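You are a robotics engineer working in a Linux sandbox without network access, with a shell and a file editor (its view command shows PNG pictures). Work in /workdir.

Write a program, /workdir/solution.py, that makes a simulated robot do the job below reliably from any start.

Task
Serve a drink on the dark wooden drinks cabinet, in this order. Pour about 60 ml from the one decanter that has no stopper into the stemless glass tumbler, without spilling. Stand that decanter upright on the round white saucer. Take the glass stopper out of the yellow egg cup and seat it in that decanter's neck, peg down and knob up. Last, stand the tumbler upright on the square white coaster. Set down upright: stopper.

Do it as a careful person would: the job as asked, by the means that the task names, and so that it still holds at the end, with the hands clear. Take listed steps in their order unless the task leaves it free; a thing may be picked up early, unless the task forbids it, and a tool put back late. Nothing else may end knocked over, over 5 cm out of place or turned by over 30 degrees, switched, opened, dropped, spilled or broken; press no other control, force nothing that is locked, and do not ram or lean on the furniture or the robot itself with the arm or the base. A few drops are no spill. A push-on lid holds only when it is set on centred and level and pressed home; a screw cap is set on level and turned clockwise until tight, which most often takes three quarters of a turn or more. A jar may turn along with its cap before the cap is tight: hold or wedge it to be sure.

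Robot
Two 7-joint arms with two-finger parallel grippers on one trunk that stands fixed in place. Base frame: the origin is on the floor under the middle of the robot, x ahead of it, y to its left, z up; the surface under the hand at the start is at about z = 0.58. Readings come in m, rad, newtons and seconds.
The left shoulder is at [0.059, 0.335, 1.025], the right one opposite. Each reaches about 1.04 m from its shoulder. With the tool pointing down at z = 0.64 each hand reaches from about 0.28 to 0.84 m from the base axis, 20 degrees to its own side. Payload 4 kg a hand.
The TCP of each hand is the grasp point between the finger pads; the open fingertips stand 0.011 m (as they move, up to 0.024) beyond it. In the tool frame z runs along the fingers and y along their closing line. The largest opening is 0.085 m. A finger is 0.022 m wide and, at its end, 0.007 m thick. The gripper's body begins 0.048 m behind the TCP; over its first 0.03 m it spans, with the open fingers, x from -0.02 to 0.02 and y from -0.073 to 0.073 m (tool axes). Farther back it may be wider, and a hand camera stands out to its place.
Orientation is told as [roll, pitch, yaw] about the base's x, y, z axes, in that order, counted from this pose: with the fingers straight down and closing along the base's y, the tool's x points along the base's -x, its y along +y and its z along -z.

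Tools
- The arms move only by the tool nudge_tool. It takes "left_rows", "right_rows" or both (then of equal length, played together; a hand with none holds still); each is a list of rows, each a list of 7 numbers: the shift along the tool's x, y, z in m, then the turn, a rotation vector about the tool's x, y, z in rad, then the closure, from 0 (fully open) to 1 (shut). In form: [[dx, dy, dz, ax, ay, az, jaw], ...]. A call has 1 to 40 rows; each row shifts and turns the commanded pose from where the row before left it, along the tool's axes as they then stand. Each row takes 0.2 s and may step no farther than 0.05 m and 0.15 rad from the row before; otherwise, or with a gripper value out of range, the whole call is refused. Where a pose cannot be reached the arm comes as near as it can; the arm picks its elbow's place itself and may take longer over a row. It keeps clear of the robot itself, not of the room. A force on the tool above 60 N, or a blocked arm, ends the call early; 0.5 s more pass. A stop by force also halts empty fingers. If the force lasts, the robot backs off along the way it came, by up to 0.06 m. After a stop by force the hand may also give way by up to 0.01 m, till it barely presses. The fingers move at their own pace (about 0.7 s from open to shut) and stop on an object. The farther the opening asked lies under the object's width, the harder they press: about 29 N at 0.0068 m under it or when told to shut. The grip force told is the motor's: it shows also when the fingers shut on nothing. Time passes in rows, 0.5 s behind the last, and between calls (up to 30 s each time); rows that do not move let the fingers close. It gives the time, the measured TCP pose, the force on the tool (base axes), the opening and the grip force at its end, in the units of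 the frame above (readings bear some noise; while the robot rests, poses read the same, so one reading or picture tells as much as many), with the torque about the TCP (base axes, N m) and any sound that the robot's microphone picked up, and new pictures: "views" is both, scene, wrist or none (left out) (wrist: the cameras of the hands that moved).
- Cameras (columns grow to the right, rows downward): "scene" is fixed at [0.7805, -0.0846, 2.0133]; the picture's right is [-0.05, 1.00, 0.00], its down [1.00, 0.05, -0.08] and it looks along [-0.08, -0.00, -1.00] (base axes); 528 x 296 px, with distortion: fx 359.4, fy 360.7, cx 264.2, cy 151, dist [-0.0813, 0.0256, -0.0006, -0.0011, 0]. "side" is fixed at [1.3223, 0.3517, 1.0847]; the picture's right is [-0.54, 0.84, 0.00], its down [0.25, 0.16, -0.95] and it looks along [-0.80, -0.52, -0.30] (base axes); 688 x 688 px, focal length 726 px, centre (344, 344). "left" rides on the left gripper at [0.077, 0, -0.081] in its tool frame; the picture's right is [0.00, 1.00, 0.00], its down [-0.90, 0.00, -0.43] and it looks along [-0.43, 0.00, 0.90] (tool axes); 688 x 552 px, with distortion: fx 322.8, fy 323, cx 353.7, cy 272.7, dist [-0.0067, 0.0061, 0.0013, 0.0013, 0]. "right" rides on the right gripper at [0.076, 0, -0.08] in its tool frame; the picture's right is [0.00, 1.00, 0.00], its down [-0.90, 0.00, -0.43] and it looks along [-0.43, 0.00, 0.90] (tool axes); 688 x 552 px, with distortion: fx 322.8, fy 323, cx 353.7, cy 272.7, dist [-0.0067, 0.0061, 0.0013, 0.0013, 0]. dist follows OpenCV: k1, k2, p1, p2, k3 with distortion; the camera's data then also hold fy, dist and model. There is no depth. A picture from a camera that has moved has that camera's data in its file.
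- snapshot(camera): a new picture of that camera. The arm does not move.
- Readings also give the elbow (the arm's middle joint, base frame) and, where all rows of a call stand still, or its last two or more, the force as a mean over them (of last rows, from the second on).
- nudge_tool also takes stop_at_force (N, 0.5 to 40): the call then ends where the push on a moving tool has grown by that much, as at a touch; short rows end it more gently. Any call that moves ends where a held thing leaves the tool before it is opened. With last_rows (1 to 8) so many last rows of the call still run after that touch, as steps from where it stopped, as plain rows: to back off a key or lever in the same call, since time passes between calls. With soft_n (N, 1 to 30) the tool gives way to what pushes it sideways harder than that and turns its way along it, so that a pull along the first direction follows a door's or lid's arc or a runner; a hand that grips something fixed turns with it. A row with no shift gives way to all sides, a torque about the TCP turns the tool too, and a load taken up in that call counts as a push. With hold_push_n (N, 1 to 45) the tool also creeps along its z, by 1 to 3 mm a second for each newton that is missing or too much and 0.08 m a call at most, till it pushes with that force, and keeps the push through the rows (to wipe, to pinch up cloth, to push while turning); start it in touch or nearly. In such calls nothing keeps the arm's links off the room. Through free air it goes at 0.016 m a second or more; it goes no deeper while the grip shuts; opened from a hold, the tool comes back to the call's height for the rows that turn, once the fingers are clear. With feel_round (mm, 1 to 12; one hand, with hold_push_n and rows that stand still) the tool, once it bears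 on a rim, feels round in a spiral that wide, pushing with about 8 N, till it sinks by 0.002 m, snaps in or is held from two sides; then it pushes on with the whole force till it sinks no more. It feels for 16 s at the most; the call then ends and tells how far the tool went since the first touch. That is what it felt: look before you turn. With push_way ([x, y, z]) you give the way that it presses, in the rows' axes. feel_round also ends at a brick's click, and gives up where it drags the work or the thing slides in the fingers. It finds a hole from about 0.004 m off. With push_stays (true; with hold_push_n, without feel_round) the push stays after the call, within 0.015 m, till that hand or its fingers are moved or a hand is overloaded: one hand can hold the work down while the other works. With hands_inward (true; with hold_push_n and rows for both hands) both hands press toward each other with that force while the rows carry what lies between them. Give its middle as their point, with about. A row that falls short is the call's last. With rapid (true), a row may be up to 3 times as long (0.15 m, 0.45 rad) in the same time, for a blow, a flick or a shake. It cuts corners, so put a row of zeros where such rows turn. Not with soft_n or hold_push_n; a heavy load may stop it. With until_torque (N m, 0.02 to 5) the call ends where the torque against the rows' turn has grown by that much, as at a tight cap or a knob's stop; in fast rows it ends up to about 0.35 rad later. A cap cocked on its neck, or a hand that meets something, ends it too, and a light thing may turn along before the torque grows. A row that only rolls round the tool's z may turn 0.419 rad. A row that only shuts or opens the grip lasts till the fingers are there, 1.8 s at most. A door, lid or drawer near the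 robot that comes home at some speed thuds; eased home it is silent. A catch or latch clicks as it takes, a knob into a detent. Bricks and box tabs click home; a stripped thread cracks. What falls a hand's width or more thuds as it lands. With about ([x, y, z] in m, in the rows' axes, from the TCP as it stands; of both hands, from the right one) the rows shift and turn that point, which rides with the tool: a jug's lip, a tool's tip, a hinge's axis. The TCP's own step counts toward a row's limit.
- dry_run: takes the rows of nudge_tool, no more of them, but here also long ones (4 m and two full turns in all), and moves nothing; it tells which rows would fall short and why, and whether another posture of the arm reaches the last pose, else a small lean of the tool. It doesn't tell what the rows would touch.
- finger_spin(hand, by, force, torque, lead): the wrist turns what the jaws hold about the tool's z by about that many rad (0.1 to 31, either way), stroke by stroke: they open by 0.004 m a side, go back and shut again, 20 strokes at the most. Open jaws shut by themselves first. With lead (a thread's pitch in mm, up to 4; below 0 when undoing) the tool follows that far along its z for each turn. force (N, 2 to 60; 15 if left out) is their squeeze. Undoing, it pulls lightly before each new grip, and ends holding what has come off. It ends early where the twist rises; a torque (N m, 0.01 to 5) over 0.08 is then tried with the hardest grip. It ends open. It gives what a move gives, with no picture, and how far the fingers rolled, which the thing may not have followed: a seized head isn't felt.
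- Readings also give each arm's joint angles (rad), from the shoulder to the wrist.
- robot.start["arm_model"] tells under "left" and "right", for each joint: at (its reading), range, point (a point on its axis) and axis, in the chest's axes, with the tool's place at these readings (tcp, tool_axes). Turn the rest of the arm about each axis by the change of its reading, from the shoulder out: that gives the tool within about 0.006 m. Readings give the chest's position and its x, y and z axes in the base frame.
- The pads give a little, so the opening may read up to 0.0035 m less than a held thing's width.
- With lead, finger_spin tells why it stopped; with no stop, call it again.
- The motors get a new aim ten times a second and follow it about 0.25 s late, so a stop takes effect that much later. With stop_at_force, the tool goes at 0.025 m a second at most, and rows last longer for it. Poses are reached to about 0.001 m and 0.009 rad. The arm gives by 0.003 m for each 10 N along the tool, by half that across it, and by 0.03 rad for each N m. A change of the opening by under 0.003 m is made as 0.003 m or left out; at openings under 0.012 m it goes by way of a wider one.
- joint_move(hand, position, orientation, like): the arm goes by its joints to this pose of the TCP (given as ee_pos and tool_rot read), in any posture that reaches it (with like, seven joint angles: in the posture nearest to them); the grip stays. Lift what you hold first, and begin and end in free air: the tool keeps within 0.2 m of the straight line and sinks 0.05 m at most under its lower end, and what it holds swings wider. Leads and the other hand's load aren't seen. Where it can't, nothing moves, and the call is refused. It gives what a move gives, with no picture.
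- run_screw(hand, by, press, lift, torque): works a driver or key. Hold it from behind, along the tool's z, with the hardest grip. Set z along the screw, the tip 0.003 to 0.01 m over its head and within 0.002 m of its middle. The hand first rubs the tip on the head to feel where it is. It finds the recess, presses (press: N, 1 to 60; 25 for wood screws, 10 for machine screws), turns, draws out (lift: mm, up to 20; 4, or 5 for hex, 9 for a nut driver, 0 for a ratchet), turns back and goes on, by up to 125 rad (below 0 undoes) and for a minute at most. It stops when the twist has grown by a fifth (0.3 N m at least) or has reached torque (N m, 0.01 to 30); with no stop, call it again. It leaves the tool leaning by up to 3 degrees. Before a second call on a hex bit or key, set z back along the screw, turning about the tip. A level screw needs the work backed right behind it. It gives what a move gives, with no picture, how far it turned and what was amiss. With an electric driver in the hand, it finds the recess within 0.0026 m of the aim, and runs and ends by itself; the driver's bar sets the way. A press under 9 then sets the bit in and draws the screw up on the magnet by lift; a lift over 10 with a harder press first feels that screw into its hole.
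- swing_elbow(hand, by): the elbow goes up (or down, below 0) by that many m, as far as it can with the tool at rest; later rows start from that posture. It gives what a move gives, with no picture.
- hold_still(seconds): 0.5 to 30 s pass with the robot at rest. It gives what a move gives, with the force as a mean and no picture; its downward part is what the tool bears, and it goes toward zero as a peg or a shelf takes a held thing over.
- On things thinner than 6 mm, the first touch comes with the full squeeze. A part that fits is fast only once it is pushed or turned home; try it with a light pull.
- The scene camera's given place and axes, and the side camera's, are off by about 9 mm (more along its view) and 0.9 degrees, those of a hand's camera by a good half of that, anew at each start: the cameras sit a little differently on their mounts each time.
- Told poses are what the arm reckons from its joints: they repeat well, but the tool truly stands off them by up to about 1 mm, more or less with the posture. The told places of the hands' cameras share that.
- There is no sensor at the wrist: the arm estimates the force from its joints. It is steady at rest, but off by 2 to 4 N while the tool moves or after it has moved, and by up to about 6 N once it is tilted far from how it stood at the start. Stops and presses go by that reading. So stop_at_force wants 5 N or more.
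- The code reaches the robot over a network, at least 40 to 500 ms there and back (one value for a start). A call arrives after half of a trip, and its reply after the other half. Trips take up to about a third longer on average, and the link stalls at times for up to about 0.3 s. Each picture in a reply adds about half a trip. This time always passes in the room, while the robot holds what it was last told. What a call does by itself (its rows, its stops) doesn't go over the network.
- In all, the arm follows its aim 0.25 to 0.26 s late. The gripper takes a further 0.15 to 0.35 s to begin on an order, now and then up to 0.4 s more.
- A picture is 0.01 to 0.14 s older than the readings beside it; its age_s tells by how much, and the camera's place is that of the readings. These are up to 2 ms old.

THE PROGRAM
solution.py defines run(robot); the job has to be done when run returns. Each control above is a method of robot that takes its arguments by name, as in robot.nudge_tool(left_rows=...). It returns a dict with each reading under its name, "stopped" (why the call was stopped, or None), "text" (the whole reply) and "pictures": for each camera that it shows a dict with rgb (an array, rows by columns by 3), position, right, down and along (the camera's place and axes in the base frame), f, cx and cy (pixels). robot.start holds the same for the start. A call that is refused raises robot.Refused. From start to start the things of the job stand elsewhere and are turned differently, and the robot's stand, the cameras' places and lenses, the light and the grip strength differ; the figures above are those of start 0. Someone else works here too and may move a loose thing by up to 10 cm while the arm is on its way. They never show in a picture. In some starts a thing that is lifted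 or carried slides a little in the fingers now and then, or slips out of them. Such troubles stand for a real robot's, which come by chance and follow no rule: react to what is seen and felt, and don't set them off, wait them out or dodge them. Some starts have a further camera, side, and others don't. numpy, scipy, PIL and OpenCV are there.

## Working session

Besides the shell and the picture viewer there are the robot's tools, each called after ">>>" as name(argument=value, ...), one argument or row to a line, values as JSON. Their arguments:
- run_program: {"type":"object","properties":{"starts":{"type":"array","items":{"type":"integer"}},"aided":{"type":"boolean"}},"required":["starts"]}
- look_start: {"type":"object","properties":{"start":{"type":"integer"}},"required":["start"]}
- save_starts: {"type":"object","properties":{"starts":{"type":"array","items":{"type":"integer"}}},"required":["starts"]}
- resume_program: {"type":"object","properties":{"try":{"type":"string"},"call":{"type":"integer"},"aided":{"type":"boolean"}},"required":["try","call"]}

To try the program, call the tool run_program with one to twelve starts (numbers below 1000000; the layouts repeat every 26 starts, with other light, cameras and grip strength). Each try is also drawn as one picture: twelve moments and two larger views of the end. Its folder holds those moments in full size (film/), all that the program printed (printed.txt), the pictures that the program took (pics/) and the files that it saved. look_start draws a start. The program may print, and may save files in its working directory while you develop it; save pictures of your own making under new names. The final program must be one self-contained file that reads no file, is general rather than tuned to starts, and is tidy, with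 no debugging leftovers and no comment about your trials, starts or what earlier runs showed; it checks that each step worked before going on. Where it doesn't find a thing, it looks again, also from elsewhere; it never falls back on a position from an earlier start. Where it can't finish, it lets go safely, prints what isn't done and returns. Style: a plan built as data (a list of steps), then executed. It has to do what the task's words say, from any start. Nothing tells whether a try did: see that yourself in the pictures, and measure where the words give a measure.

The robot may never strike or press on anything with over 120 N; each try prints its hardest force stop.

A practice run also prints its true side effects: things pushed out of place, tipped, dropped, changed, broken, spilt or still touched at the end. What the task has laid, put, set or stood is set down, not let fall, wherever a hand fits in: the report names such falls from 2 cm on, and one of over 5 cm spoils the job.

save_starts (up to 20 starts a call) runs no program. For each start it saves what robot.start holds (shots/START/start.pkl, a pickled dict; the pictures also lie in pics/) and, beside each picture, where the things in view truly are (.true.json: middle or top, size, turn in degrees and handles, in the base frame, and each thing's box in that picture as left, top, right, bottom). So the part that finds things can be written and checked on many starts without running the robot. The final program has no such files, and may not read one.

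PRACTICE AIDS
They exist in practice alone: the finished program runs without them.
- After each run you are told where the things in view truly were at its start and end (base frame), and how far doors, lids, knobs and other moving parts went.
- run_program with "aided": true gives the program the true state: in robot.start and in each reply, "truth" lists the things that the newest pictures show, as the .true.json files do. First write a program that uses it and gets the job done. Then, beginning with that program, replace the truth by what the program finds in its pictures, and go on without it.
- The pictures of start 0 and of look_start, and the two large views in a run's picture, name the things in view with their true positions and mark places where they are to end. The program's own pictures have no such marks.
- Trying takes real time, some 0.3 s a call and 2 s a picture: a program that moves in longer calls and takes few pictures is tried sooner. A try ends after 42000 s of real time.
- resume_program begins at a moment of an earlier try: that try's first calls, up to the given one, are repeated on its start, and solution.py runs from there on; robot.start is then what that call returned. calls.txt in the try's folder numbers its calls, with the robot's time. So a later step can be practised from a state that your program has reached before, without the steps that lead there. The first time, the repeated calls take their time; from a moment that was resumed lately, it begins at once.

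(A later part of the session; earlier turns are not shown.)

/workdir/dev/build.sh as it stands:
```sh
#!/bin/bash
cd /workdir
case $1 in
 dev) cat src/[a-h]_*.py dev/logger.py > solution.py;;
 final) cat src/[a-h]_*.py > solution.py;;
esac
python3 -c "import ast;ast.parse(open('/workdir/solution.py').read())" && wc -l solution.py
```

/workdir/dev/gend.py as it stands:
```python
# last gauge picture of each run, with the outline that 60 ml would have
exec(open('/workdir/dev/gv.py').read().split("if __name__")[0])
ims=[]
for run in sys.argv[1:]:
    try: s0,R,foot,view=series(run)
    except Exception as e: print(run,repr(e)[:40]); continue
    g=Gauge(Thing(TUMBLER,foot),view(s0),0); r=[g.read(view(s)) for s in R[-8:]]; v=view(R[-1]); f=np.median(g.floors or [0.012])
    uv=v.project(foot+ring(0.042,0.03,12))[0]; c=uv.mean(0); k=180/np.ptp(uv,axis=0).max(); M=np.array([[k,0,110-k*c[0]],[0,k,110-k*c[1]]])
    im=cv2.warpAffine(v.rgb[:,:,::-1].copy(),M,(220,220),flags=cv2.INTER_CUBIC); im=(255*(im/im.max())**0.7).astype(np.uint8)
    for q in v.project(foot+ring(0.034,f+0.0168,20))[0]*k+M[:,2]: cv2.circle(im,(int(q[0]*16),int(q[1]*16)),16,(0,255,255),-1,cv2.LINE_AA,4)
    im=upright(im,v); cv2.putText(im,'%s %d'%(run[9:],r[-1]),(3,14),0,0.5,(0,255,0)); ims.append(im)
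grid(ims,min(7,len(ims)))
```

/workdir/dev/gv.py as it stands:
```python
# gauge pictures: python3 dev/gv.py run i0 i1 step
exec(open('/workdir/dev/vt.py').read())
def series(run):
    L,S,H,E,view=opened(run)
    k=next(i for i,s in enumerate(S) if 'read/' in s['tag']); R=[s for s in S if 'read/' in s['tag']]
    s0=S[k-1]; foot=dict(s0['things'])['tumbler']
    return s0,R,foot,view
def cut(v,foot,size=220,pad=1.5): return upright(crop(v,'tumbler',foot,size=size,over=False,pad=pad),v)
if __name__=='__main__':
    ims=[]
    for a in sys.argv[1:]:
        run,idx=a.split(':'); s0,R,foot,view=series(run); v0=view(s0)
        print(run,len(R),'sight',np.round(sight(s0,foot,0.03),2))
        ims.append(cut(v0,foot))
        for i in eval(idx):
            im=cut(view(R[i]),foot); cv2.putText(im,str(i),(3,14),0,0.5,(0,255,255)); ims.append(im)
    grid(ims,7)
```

>>> run_program(
  starts=[79,76,83,84,86,87,88,90,92],
  aided=true,
)

```text
start 79: the program ran to its end; ended at 493 s after 265 calls; force stops 0; side effects: none; picture: runs/024_start79/film.png
truly, at the start (base frame, m): sherry decanter middle [0.89, 0.044, 0.681], turned -53.0 degrees; tumbler middle [0.614, -0.08, 0.626], turned 36.0 degrees; saucer top [0.68, -0.252, 0.585], turned 12.0 degrees; sherry decanter stopper middle [0.75, 0.028, 0.651], turned -45.0 degrees; marble coaster middle [0.484, -0.315, 0.584], turned 31.0 degrees; brandy decanter stopper middle [0.573, -0.417, 0.801], turned -45.0 degrees; port decanter stopper middle [0.46, -0.53, 0.771], turned -45.0 degrees; brandy decanter middle [0.573, -0.417, 0.686], turned -45.0 degrees; sherry glass middle [0.408, -0.21, 0.635], turned -45.0 degrees
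truly, at the end (base frame, m): sherry decanter middle [0.678, -0.25, 0.689], turned -87.0 degrees; tumbler middle [0.483, -0.315, 0.634], turned -10.0 degrees; saucer top [0.68, -0.252, 0.585], turned 12.0 degrees; sherry decanter stopper middle [0.677, -0.247, 0.799], turned -65.0 degrees; marble coaster middle [0.484, -0.315, 0.584], turned 31.0 degrees; brandy decanter stopper middle [0.573, -0.417, 0.801], turned -45.0 degrees; port decanter stopper middle [0.46, -0.53, 0.771], turned -45.0 degrees; brandy decanter middle [0.573, -0.417, 0.686], turned -45.0 degrees; sherry glass middle [0.408, -0.21, 0.635], turned -45.0 degrees; port decanter middle [0.46, -0.53, 0.671], turned -45.0 degrees
truly, parts that move: left glass slider slides from 0 (shut) to 360 (open) mm: 0 at the start, 0 to 0 on the way, 0 at the end; right glass slider slides from 0 (shut) to 360 (open) mm: 0 at the start, 0 to 0 on the way, 0 at the end
done, with about 59 ml in the tumbler

start 76: the program ran to its end; ended at 617 s after 316 calls; force stops 0; side effects: none; picture: runs/024_start76/film.png
truly, at the start (base frame, m): sherry decanter middle [0.938, -0.002, 0.681], turned -45.0 degrees; tumbler middle [0.571, -0.012, 0.626], turned -39.0 degrees; saucer top [0.711, -0.268, 0.585], turned -53.0 degrees; sherry decanter stopper middle [0.714, 0.064, 0.651], turned -45.0 degrees; marble coaster middle [0.521, -0.16, 0.584], turned 21.0 degrees; brandy decanter stopper middle [0.538, -0.382, 0.801], turned -45.0 degrees; port decanter stopper middle [0.424, -0.495, 0.771], turned -45.0 degrees; brandy decanter middle [0.538, -0.382, 0.686], turned -45.0 degrees; sherry glass middle [0.435, -0.237, 0.635], turned -45.0 degrees; port decanter middle [0.424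, -0.495, 0.671], turned -45.0 degrees; sherry glass middle [0.336, -0.435, 0.635], turned -45.0 degrees; blue-rimmed saucer middle [0.711, -0.268, 0.589], turned -53.0 degrees
truly, at the end (base frame, m): sherry decanter middle [0.711, -0.269, 0.689], turned -110.0 degrees; tumbler middle [0.522, -0.16, 0.634], turned -50.0 degrees; saucer top [0.71, -0.269, 0.585], turned -54.0 degrees; sherry decanter stopper middle [0.713, -0.27, 0.799], turned -63.0 degrees; marble coaster middle [0.521, -0.16, 0.584], turned 21.0 degrees
truly, parts that move: left glass slider slides from 0 (shut) to 360 (open) mm: 0 at the start, 0 to 0 on the way, 0 at the end; right glass slider slides from 0 (shut) to 360 (open) mm: 0 at the start, 0 to 0 on the way, 0 at the end
done, with about 58 ml in the tumbler

start 83: the program ran to its end; ended at 495 s after 259 calls; force stops 0; side effects: none; picture: runs/024_start83/film.png
truly, at the start (base frame, m): sherry decanter middle [0.883, 0.092, 0.681], turned -138.0 degrees; tumbler middle [0.624, -0.044, 0.626], turned 127.0 degrees; saucer top [0.732, -0.179, 0.585], turned -152.0 degrees; sherry decanter stopper middle [0.748, 0.033, 0.651], turned -45.0 degrees; marble coaster middle [0.511, -0.131, 0.584], turned -41.0 degrees; brandy decanter stopper middle [0.573, -0.417, 0.801], turned -45.0 degrees; port decanter stopper middle [0.46, -0.53, 0.771], turned -45.0 degrees; brandy decanter middle [0.573, -0.417, 0.686], turned -45.0 degrees; sherry glass middle [0.412, -0.214, 0.635], turned -45.0 degrees; port decanter middle [0.46, -0.53, 0.671], turned -45.0 degrees; sherry glass middle [0.313, -0.412, 0.635], turned -45.0 degrees
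truly, at the end (base frame, m): sherry decanter middle [0.729, -0.177, 0.689], turned -146.0 degrees; tumbler middle [0.511, -0.13, 0.634], turned 110.0 degrees; sherry decanter stopper middle [0.725, -0.173, 0.799], turned -60.0 degrees; marble coaster middle [0.511, -0.131, 0.584], turned -41.0 degrees
truly, parts that move: right glass slider slides from 0 (shut) to 360 (open) mm: 0 at the start, 0 to 0 on the way, 0 at the end; left glass slider slides from 0 (shut) to 360 (open) mm: 0 at the start, 0 to 0 on the way, 0 at the end
done, with about 59 ml in the tumbler

start 84: the program ran to its end; ended at 610 s after 271 calls; force stops 0; side effects: none; picture: runs/024_start84/film.png
truly, at the start (base frame, m): sherry decanter middle [0.956, -0.058, 0.681], turned -34.0 degrees; tumbler middle [0.82, -0.182, 0.626], turned 4.0 degrees; saucer top [0.762, -0.352, 0.585], turned 79.0 degrees; sherry decanter stopper middle [0.75, -0.042, 0.651], turned -45.0 degrees; marble coaster middle [0.658, -0.131, 0.584], turned 4.0 degrees; brandy decanter stopper middle [0.573, -0.488, 0.801], turned -45.0 degrees; sherry glass middle [0.46, -0.289, 0.635], turned -45.0 degrees; port decanter stopper middle [0.46, -0.601, 0.771], turned -45.0 degrees; brandy decanter middle [0.573, -0.488, 0.686], turned -45.0 degrees; sherry glass middle [0.362, -0.487, 0.635], turned -45.0 degrees; port decanter middle [0.46, -0.601, 0.671], turned -45.0 degrees
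truly, at the end (base frame, m): sherry decanter middle [0.757, -0.353, 0.688], turned -74.0 degrees; tumbler middle [0.657, -0.13, 0.634], turned -1.0 degrees; saucer top [0.761, -0.354, 0.585], turned 79.0 degrees; sherry decanter stopper middle [0.75, -0.353, 0.798], turned -86.0 degrees; marble coaster middle [0.658, -0.131, 0.584], turned 4.0 degrees; sherry glass middle [0.46, -0.289, 0.635], turned -45.0 degrees
truly, parts that move: left glass slider slides from 0 (shut) to 360 (open) mm: 0 at the start, 0 to 0 on the way, 0 at the end
done, with about 56 ml in the tumbler

start 86: the program ran to its end; ended at 441 s after 225 calls; force stops 0; side effects: none; picture: runs/024_start86/film.png
truly, at the start (base frame, m): sherry decanter middle [0.908, 0.011, 0.681], turned 54.0 degrees; tumbler middle [0.588, -0.225, 0.626], turned 93.0 degrees; saucer top [0.815, -0.261, 0.585], turned 96.0 degrees; sherry decanter stopper middle [0.785, -0.007, 0.651], turned -45.0 degrees; marble coaster middle [0.472, -0.42, 0.584], turned -131.0 degrees; brandy decanter stopper middle [0.608, -0.453, 0.801], turned -45.0 degrees; port decanter stopper middle [0.495, -0.566, 0.771], turned -45.0 degrees; sherry glass middle [0.449, -0.301, 0.635], turned -45.0 degrees; brandy decanter middle [0.608, -0.453, 0.686], turned -45.0 degrees; port decanter middle [0.495, -0.566, 0.671], turned -45.0 degrees; sherry glass middle [0.35, -0.499, 0.635], turned -45.0 degrees
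truly, at the end (base frame, m): sherry decanter middle [0.812, -0.26, 0.689], turned 36.0 degrees; tumbler middle [0.47, -0.423, 0.634], turned 108.0 degrees; saucer top [0.815, -0.261, 0.585], turned 97.0 degrees; sherry decanter stopper middle [0.807, -0.259, 0.799], turned -62.0 degrees; marble coaster middle [0.472, -0.42, 0.584], turned -131.0 degrees; brandy decanter stopper middle [0.608, -0.453, 0.801], turned -45.0 degrees
truly, parts that move: left glass slider slides from 0 (shut) to 360 (open) mm: 0 at the start, 0 to 0 on the way, 0 at the end; right glass slider slides from 0 (shut) to 360 (open) mm: 0 at the start, 0 to 0 on the way, 0 at the end
done, with about 62 ml in the tumbler

start 87: the program ran to its end; ended at 480 s after 244 calls; force stops 0; side effects: none; picture: runs/024_start87/film.png
truly, at the start (base frame, m): sherry decanter middle [0.938, 0.046, 0.681], turned 163.0 degrees; tumbler middle [0.637, -0.306, 0.626], turned 20.0 degrees; saucer top [0.792, -0.243, 0.585], turned -156.0 degrees; sherry decanter stopper middle [0.714, -0.007, 0.651], turned -45.0 degrees; marble coaster middle [0.559, -0.133, 0.584], turned 151.0 degrees; brandy decanter stopper middle [0.538, -0.452, 0.801], turned -45.0 degrees; port decanter stopper middle [0.424, -0.566, 0.771], turned -45.0 degrees; brandy decanter middle [0.538, -0.452, 0.686], turned -45.0 degrees; sherry glass middle [0.428, -0.3, 0.635], turned -45.0 degrees; port decanter middle [0.424, -0.566, 0.671], turned -45.0 degrees
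truly, at the end (base frame, m): sherry decanter middle [0.791, -0.241, 0.689], turned 127.0 degrees; tumbler middle [0.559, -0.134, 0.634], turned 33.0 degrees; saucer top [0.792, -0.243, 0.585], turned -156.0 degrees; sherry decanter stopper middle [0.791, -0.239, 0.799], turned -73.0 degrees; marble coaster middle [0.559, -0.133, 0.584], turned 151.0 degrees; brandy decanter stopper middle [0.538, -0.452, 0.801], turned -45.0 degrees; sherry glass middle [0.428, -0.3, 0.635], turned -45.0 degrees
truly, parts that move: left glass slider slides from 0 (shut) to 360 (open) mm: 0 at the start, 0 to 0 on the way, 0 at the end
done, with about 60 ml in the tumbler

start 88: the program ran to its end; ended at 511 s after 282 calls; force stops 0; side effects: none; picture: runs/024_start88/film.png
truly, at the start (base frame, m): sherry decanter middle [0.916, -0.022, 0.681], turned -133.0 degrees; tumbler middle [0.668, -0.297, 0.626], turned 127.0 degrees; saucer top [0.837, -0.256, 0.585], turned 64.0 degrees; sherry decanter stopper middle [0.785, -0.007, 0.651], turned -45.0 degrees; marble coaster middle [0.541, -0.194, 0.584], turned 60.0 degrees; brandy decanter stopper middle [0.608, -0.452, 0.801], turned -45.0 degrees; port decanter stopper middle [0.495, -0.565, 0.771], turned -45.0 degrees; sherry glass middle [0.447, -0.302, 0.635], turned -45.0 degrees; brandy decanter middle [0.608, -0.452, 0.686], turned -45.0 degrees; port decanter middle [0.495, -0.565, 0.671], turned -45.0 degrees; sherry glass middle [0.348, -0.5, 0.635], turned -45.0 degrees
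truly, at the end (base frame, m): sherry decanter middle [0.835, -0.257, 0.688], turned -165.0 degrees; tumbler middle [0.543, -0.194, 0.634], turned 125.0 degrees; saucer top [0.836, -0.256, 0.585], turned 63.0 degrees; sherry decanter stopper middle [0.833, -0.258, 0.799], turned -62.0 degrees; marble coaster middle [0.541, -0.194, 0.584], turned 60.0 degrees; brandy decanter stopper middle [0.608, -0.452, 0.801], turned -45.0 degrees; port decanter stopper middle [0.495, -0.565, 0.771], turned -45.0 degrees; brandy decanter middle [0.608, -0.452, 0.686], turned -45.0 degrees; sherry glass middle [0.447, -0.302, 0.635], turned -45.0 degrees
truly, parts that move: left glass slider slides from 0 (shut) to 360 (open) mm: 0 at the start, 0 to 0 on the way, 0 at the end; right glass slider slides from 0 (shut) to 360 (open) mm: 0 at the start, 0 to 0 on the way, 0 at the end
done, with about 62 ml in the tumbler

start 90: the program ran to its end; ended at 474 s after 243 calls; force stops 0; side effects: none; picture: runs/024_start90/film.png
truly, at the start (base frame, m): sherry decanter middle [0.689, 0.695, 0.681], turned -74.0 degrees; tumbler middle [0.459, 0.462, 0.626], turned -147.0 degrees; saucer top [0.69, 0.342, 0.585], turned -170.0 degrees; sherry decanter stopper middle [0.51, 0.6, 0.651], turned 0.0 degrees; marble coaster middle [0.572, 0.074, 0.584], turned -173.0 degrees; sherry glass middle [0.48, 0.697, 0.635], turned 0.0 degrees; egg cup middle [0.51, 0.6, 0.611], turned 0.0 degrees; sherry glass middle [0.48, 0.127, 0.635], turned 0.0 degrees; brandy decanter stopper middle [0.7, 0.16, 0.801], turned 0.0 degrees; port decanter stopper middle [0.7, 0.0, 0.771], turned 0.0 degrees; sherry glass middle [0.55, -0.083, 0.635], turned 0.0 degrees
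truly, at the end (base frame, m): sherry decanter middle [0.69, 0.342, 0.689], turned -98.0 degrees; tumbler middle [0.571, 0.072, 0.634], turned -149.0 degrees; saucer top [0.69, 0.342, 0.585], turned -170.0 degrees; sherry decanter stopper middle [0.691, 0.343, 0.799], turned -29.0 degrees; marble coaster middle [0.572, 0.074, 0.584], turned -173.0 degrees; brandy decanter stopper middle [0.7, 0.16, 0.801], turned 0.0 degrees; port decanter stopper middle [0.7, 0.0, 0.771], turned 0.0 degrees
truly, parts that move: left glass slider slides from 0 (shut) to 360 (open) mm: 0 at the start, 0 to 0 on the way, 0 at the end; right glass slider slides from 0 (shut) to 360 (open) mm: 0 at the start, 0 to 0 on the way, 0 at the end
done, with about 59 ml in the tumbler

start 92: the program ran to its end; ended at 598 s after 303 calls; force stops 0; side effects: none; picture: runs/024_start92/film.png
truly, at the start (base frame, m): sherry decanter middle [0.74, 0.657, 0.681], turned -139.0 degrees; tumbler middle [0.591, 0.647, 0.626], turned 106.0 degrees; saucer top [0.626, 0.317, 0.585], turned -168.0 degrees; sherry decanter stopper middle [0.56, 0.55, 0.651], turned 0.0 degrees; marble coaster middle [0.518, 0.095, 0.584], turned -171.0 degrees; egg cup middle [0.56, 0.55, 0.611], turned 0.0 degrees; sherry glass middle [0.53, 0.763, 0.635], turned 0.0 degrees; sherry glass middle [0.53, 0.193, 0.635], turned 0.0 degrees; sherry glass middle [0.6, -0.017, 0.635], turned 0.0 degrees; brandy decanter stopper middle [0.75, 0.11, 0.801], turned 0.0 degrees; port decanter stopper middle [0.75, -0.05, 0.771], turned 0.0 degrees
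truly, at the end (base frame, m): sherry decanter middle [0.627, 0.317, 0.689], turned 165.0 degrees; tumbler middle [0.518, 0.094, 0.634], turned 47.0 degrees; saucer top [0.626, 0.317, 0.585], turned -168.0 degrees; sherry decanter stopper middle [0.626, 0.319, 0.799], turned -25.0 degrees; marble coaster middle [0.518, 0.095, 0.584], turned -171.0 degrees
truly, parts that move: left glass slider slides from 0 (shut) to 360 (open) mm: 0 at the start, 0 to 0 on the way, 0 at the end; right glass slider slides from 0 (shut) to 360 (open) mm: 0 at the start, 0 to 0 on the way, 0 at the end
pour about 60 ml into the tumbler: the tumbler is not to be seen in its place
stand the tumbler on the coaster: there is no way to move it from where it is
stand the tumbler on the coaster: there is no way to move it from where it is
done, with about 58 ml in the tumbler
```

```bash
cd /workdir; for r in runs/024_*; do echo "== $r"; grep -E "take .* decanter|lower|END decanter|END stopper|TRUEMOVE|STOPPED|REFUSED|##|land " $r/notes.txt | cut -c1-110 | sed 's/ cost.* decanter 0.00//; s/ stopper (.*//; s/glide.*_run_code//' | tr '\n' '|'; echo; done; python3 dev/gend.py 024_start79 024_start76 024_start83 024_start84 024_start86 024_start87 024_start88 024_start90 024_start92
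```

```text
== runs/024_start76
50 take right decanter dip 0 draw 90 tilt 0.0 true 0 err (1.4 0.6 -0.5)|162 lower 1.0|REFUSED 173 joint_move right [ 1.09  1.63  0.43  1.43 -1.85 -1.36  0.19] it found no way there; nothing moved|199 take right decanter dip 7 draw 0 tilt 5.3 true 4 err (-0.1 -0.2 -0.|217 lower 3.7|263 lower 0.4|263 land dec (1.0 0.0) tilt 1|303 lower -0.7|## done, with about 58 ml in the tumbler|END decanter {'centre': [0.711, -0.269, 0.689], 'tilt': 1}|END stopper {'centre': [0.713, -0.27, 0.799], 'tilt': 1}|
== runs/024_start79
49 take right decanter dip 7 draw 90 tilt 0.5 true 1 err (-0.4 0.1 -0.5|175 lower 4.7|219 lower -0.9|219 land dec (-2.0 2.0) tilt 3|254 lower 0.9|## done, with about 59 ml in the tumbler|END decanter {'centre': [0.678, -0.25, 0.689], 'tilt': 3}|END stopper {'centre': [0.677, -0.247, 0.799], 'tilt': 3}|
== runs/024_start83
53 take left decanter dip 0 draw 30 tilt 0.0 true 0 err (1.8 -0.5 -0.5)|166 lower 0.5|212 lower -1.9|212 land dec (-3.0 1.0) tilt 3|247 lower 0.1|## done, with about 59 ml in the tumbler|END decanter {'centre': [0.729, -0.177, 0.689], 'tilt': 3}|END stopper {'centre': [0.725, -0.173, 0.799], 'tilt': 3}|
== runs/024_start84
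52 take right decanter dip 7 draw 90 tilt 0.0 true 0 err (0.1 0.3 -0.5)|REFUSED 61 joint_move left [ 0.25  1.81  0.    1.29  0.6  -1.67 -0.02] it found no way there; nothing moved|135 lower 4.3|162 take right decanter dip -0 draw 0 tilt 5.1 true 5 err (0.3 -0.7 -0.|180 lower 5.6|223 lower -1.3|223 land dec (-4.0 1.0) tilt 4|258 lower -0.4|## done, with about 56 ml in the tumbler|END decanter {'centre': [0.757, -0.353, 0.688], 'tilt': 4}|END stopper {'centre': [0.75, -0.353, 0.798], 'tilt': 4}|
== runs/024_start86
45 take right decanter dip 7 draw 30 tilt 0.1 true 0 err (2.3 0.0 -0.5)|REFUSED 51 joint_move left [ 0.1   1.94 -0.32  1.5  -2.07  1.58 -2.73] it found no way there; nothing moved|REFUSED 52 joint_move left [-0.05  1.93 -0.3   1.65  1.21 -1.6   0.52] it found no way there; nothing moved|133 lower 4.0|176 lower 0.2|176 land dec (-3.0 1.0) tilt 3|212 lower 0.6|## done, with about 62 ml in the tumbler|END decanter {'centre': [0.812, -0.26, 0.689], 'tilt': 3}|END stopper {'centre': [0.807, -0.259, 0.799], 'tilt': 3}|
== runs/024_start87
48 take right decanter dip 7 draw 90 tilt 0.1 true 0 err (0.4 0.9 -0.5)|153 lower 4.6|195 lower 0.8|195 land dec (-1.0 2.0) tilt 2|233 lower -0.5|## done, with about 60 ml in the tumbler|END decanter {'centre': [0.791, -0.241, 0.689], 'tilt': 2}|END stopper {'centre': [0.791, -0.239, 0.799], 'tilt': 2}|
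== runs/024_start88
47 take right decanter dip 7 draw 90 tilt 0.1 true 0 err (0.6 0.8 -0.5)|149 lower 0.6|176 take right decanter dip 7 draw 0 tilt 5.3 true 5 err (-0.0 0.7 -0.1|193 lower 2.8|235 lower -4.9|235 land dec (-1.0 -1.0) tilt 2|271 lower -1.1|## done, with about 62 ml in the tumbler|END decanter {'centre': [0.835, -0.257, 0.688], 'tilt': 2}|END stopper {'centre': [0.833, -0.258, 0.799], 'tilt': 2}|
== runs/024_start90
44 take left decanter dip -0 draw 0 tilt 0.0 true 0 err (0.7 3.2 -0.5) |149 lower 0.5|193 lower 0.8|193 land dec (0.0 0.0) tilt 0|232 lower 2.7|## done, with about 59 ml in the tumbler|END decanter {'centre': [0.69, 0.342, 0.689], 'tilt': 0}|END stopper {'centre': [0.691, 0.343, 0.799], 'tilt': 0}|
== runs/024_start92
TRUEMOVE 35 swing/travel/take/move/make_room/ready_to_pour/pour tumbler [0.591 0.647 0.626] [0.55  0.678 0.626|## pour about 60 ml into the tumbler: the tumbler is not to be seen in its place|86 lower -0.9|109 take left decanter dip 7 draw 0 tilt 0.1 true 0 err (1.2 0.4 -0.5) |REFUSED 199 joint_move right [ 0.85  1.25  0.    1.92  0.   -1.35 -0.  ] it found no way there; nothing moved|210 lower 2.0|252 lower 0.8|252 land dec (1.0 0.0) tilt 0|## stand the tumbler on the coaster: there is no way to move it from where it is|## stand the tumbler on the coaster: there is no way to move it from where it is|290 lower -0.3|## done, with about 58 ml in the tumbler|END decanter {'centre': [0.627, 0.317, 0.689], 'tilt': 0}|END stopper {'centre': [0.626, 0.319, 0.799], 'tilt': 0}|
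```

View /tmp/a.png

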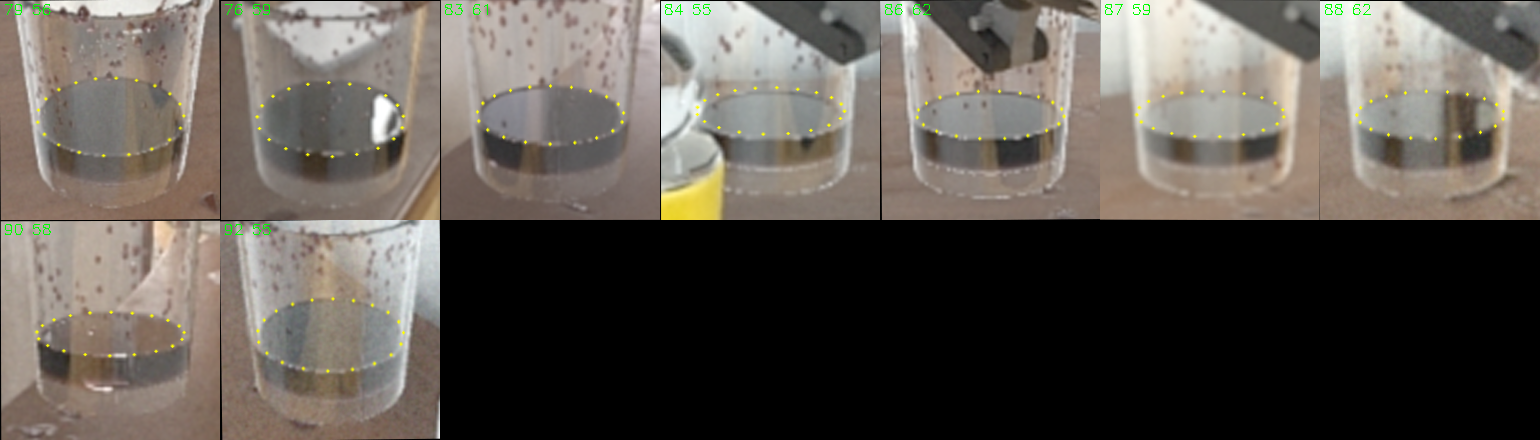

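```bash
cd /workdir && grep -E "TRUEMOVE|seek" runs/024_start92/notes.txt | cut -c1-220; dev/build.sh final; awk 'length>124{print FILENAME":"FNR": "$0}' src/*.py
```

```text
TRUEMOVE 35 swing/travel/take/move/make_room/ready_to_pour/pour tumbler [0.591 0.647 0.626] [0.55  0.678 0.626] tilt 0 tcp [0.12 0.28]
56 seek tumbler err (1.0 -0.0)
1869 solution.py
src/b_view.py:149:         points, normals = (np.concatenate([np.stack(np.broadcast_arrays(*part[i], far)[:3], axis=2) for part in parts], axis=1)
src/e_plan.py:100:         return replace(self, things=[t for t in self.things if t is not thing], opening=GRASPS[thing.name].width, held=thing)
src/e_plan.py:252:     def views(self, target, subjects, hiders=None, dips=(28, 40, 52), distances=(0.3, 0.38, 0.48, 0.6), rolls=(0, 90, -90, 180)):
src/e_plan.py:264:         eyes, axes, cost = (np.array([pose[i] for pose in poses]).reshape(-1, *size) for i, size in enumerate(((3,), (3, 3), ())))
src/g_eyes.py:17:     return points, np.cross(np.repeat(end - start, 10, axis=1).reshape(-1, 3), eye - points), np.ones(points.shape[:2], bool)
src/g_eyes.py:80:         fit, best = search(score, [*about[:2], *[0] * turned], (step, step, 0.22)[:2 + turned], (count, count, 3)[:2 + turned],
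src/g_eyes.py:91:             fit, best = search(score, [*self.room.middle[:2], np.radians(self.room.heading)], (0.015, 0.015, 0.025), (4, 4, 2), 0.001)
src/g_eyes.py:122:                                     / (1.5 if number == len(things) else 0.5)).ravel() for view, number, points, pixels in marks]
src/h_job.py:10: SURVEY = ((0.32, (40, 50, 60), (0,)), (0.12, (55, 65), (180, 90, -90)), (-0.1, (35, 45, 55), (0, 180)), (0.24, (60, 70), (90, -90)))
src/h_job.py:135:             route, way = planner.transit(self.hands.joints(hand), self.shaken(hand, free).best(24), self.trails[hand], self.chance)
src/h_job.py:174:         """Put an empty hand where it sees a place, crosswise to other eyes and clear of the other arm. Tells if it could."""
src/h_job.py:416:                         hiders=self.planner(hand).swept(way, "above", "down"), **CLOSE_LOOK if thing.shape is STOPPER else {})
src/h_job.py:558:         tip = partial(self.tip, partial(pouring_pose, upright, self.hold.foot, self.hold.up, tumbler.foot + tumbler.height * UP, side))
```

```bash
cd /workdir && ls && wc -l src/*.py solution.py && awk 'length>124 {print FILENAME": "FNR": "length}' src/*.py && cat dev/build.sh
```

```text
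dev
pics
runs
shots
solution.py
src
start0
   106 src/a_head.py
   201 src/b_view.py
   134 src/c_things.py
   114 src/d_arm.py
   299 src/e_plan.py
    84 src/f_hands.py
   265 src/g_eyes.py
   666 src/h_job.py
  1869 solution.py
  3738 total
src/b_view.py: 149: 127
src/e_plan.py: 100: 125
src/e_plan.py: 252: 129
src/e_plan.py: 264: 130
src/g_eyes.py: 17: 125
src/g_eyes.py: 80: 127
src/g_eyes.py: 91: 134
src/g_eyes.py: 122: 129
src/h_job.py: 10: 132
src/h_job.py: 135: 131
src/h_job.py: 174: 125
src/h_job.py: 416: 126
src/h_job.py: 558: 135
#!/bin/bash
cd /workdir
case $1 in
 dev) cat src/[a-h]_*.py dev/logger.py > solution.py;;
 final) cat src/[a-h]_*.py > solution.py;;
esac
python3 -c "import ast;ast.parse(open('/workdir/solution.py').read())" && wc -l solution.py
```

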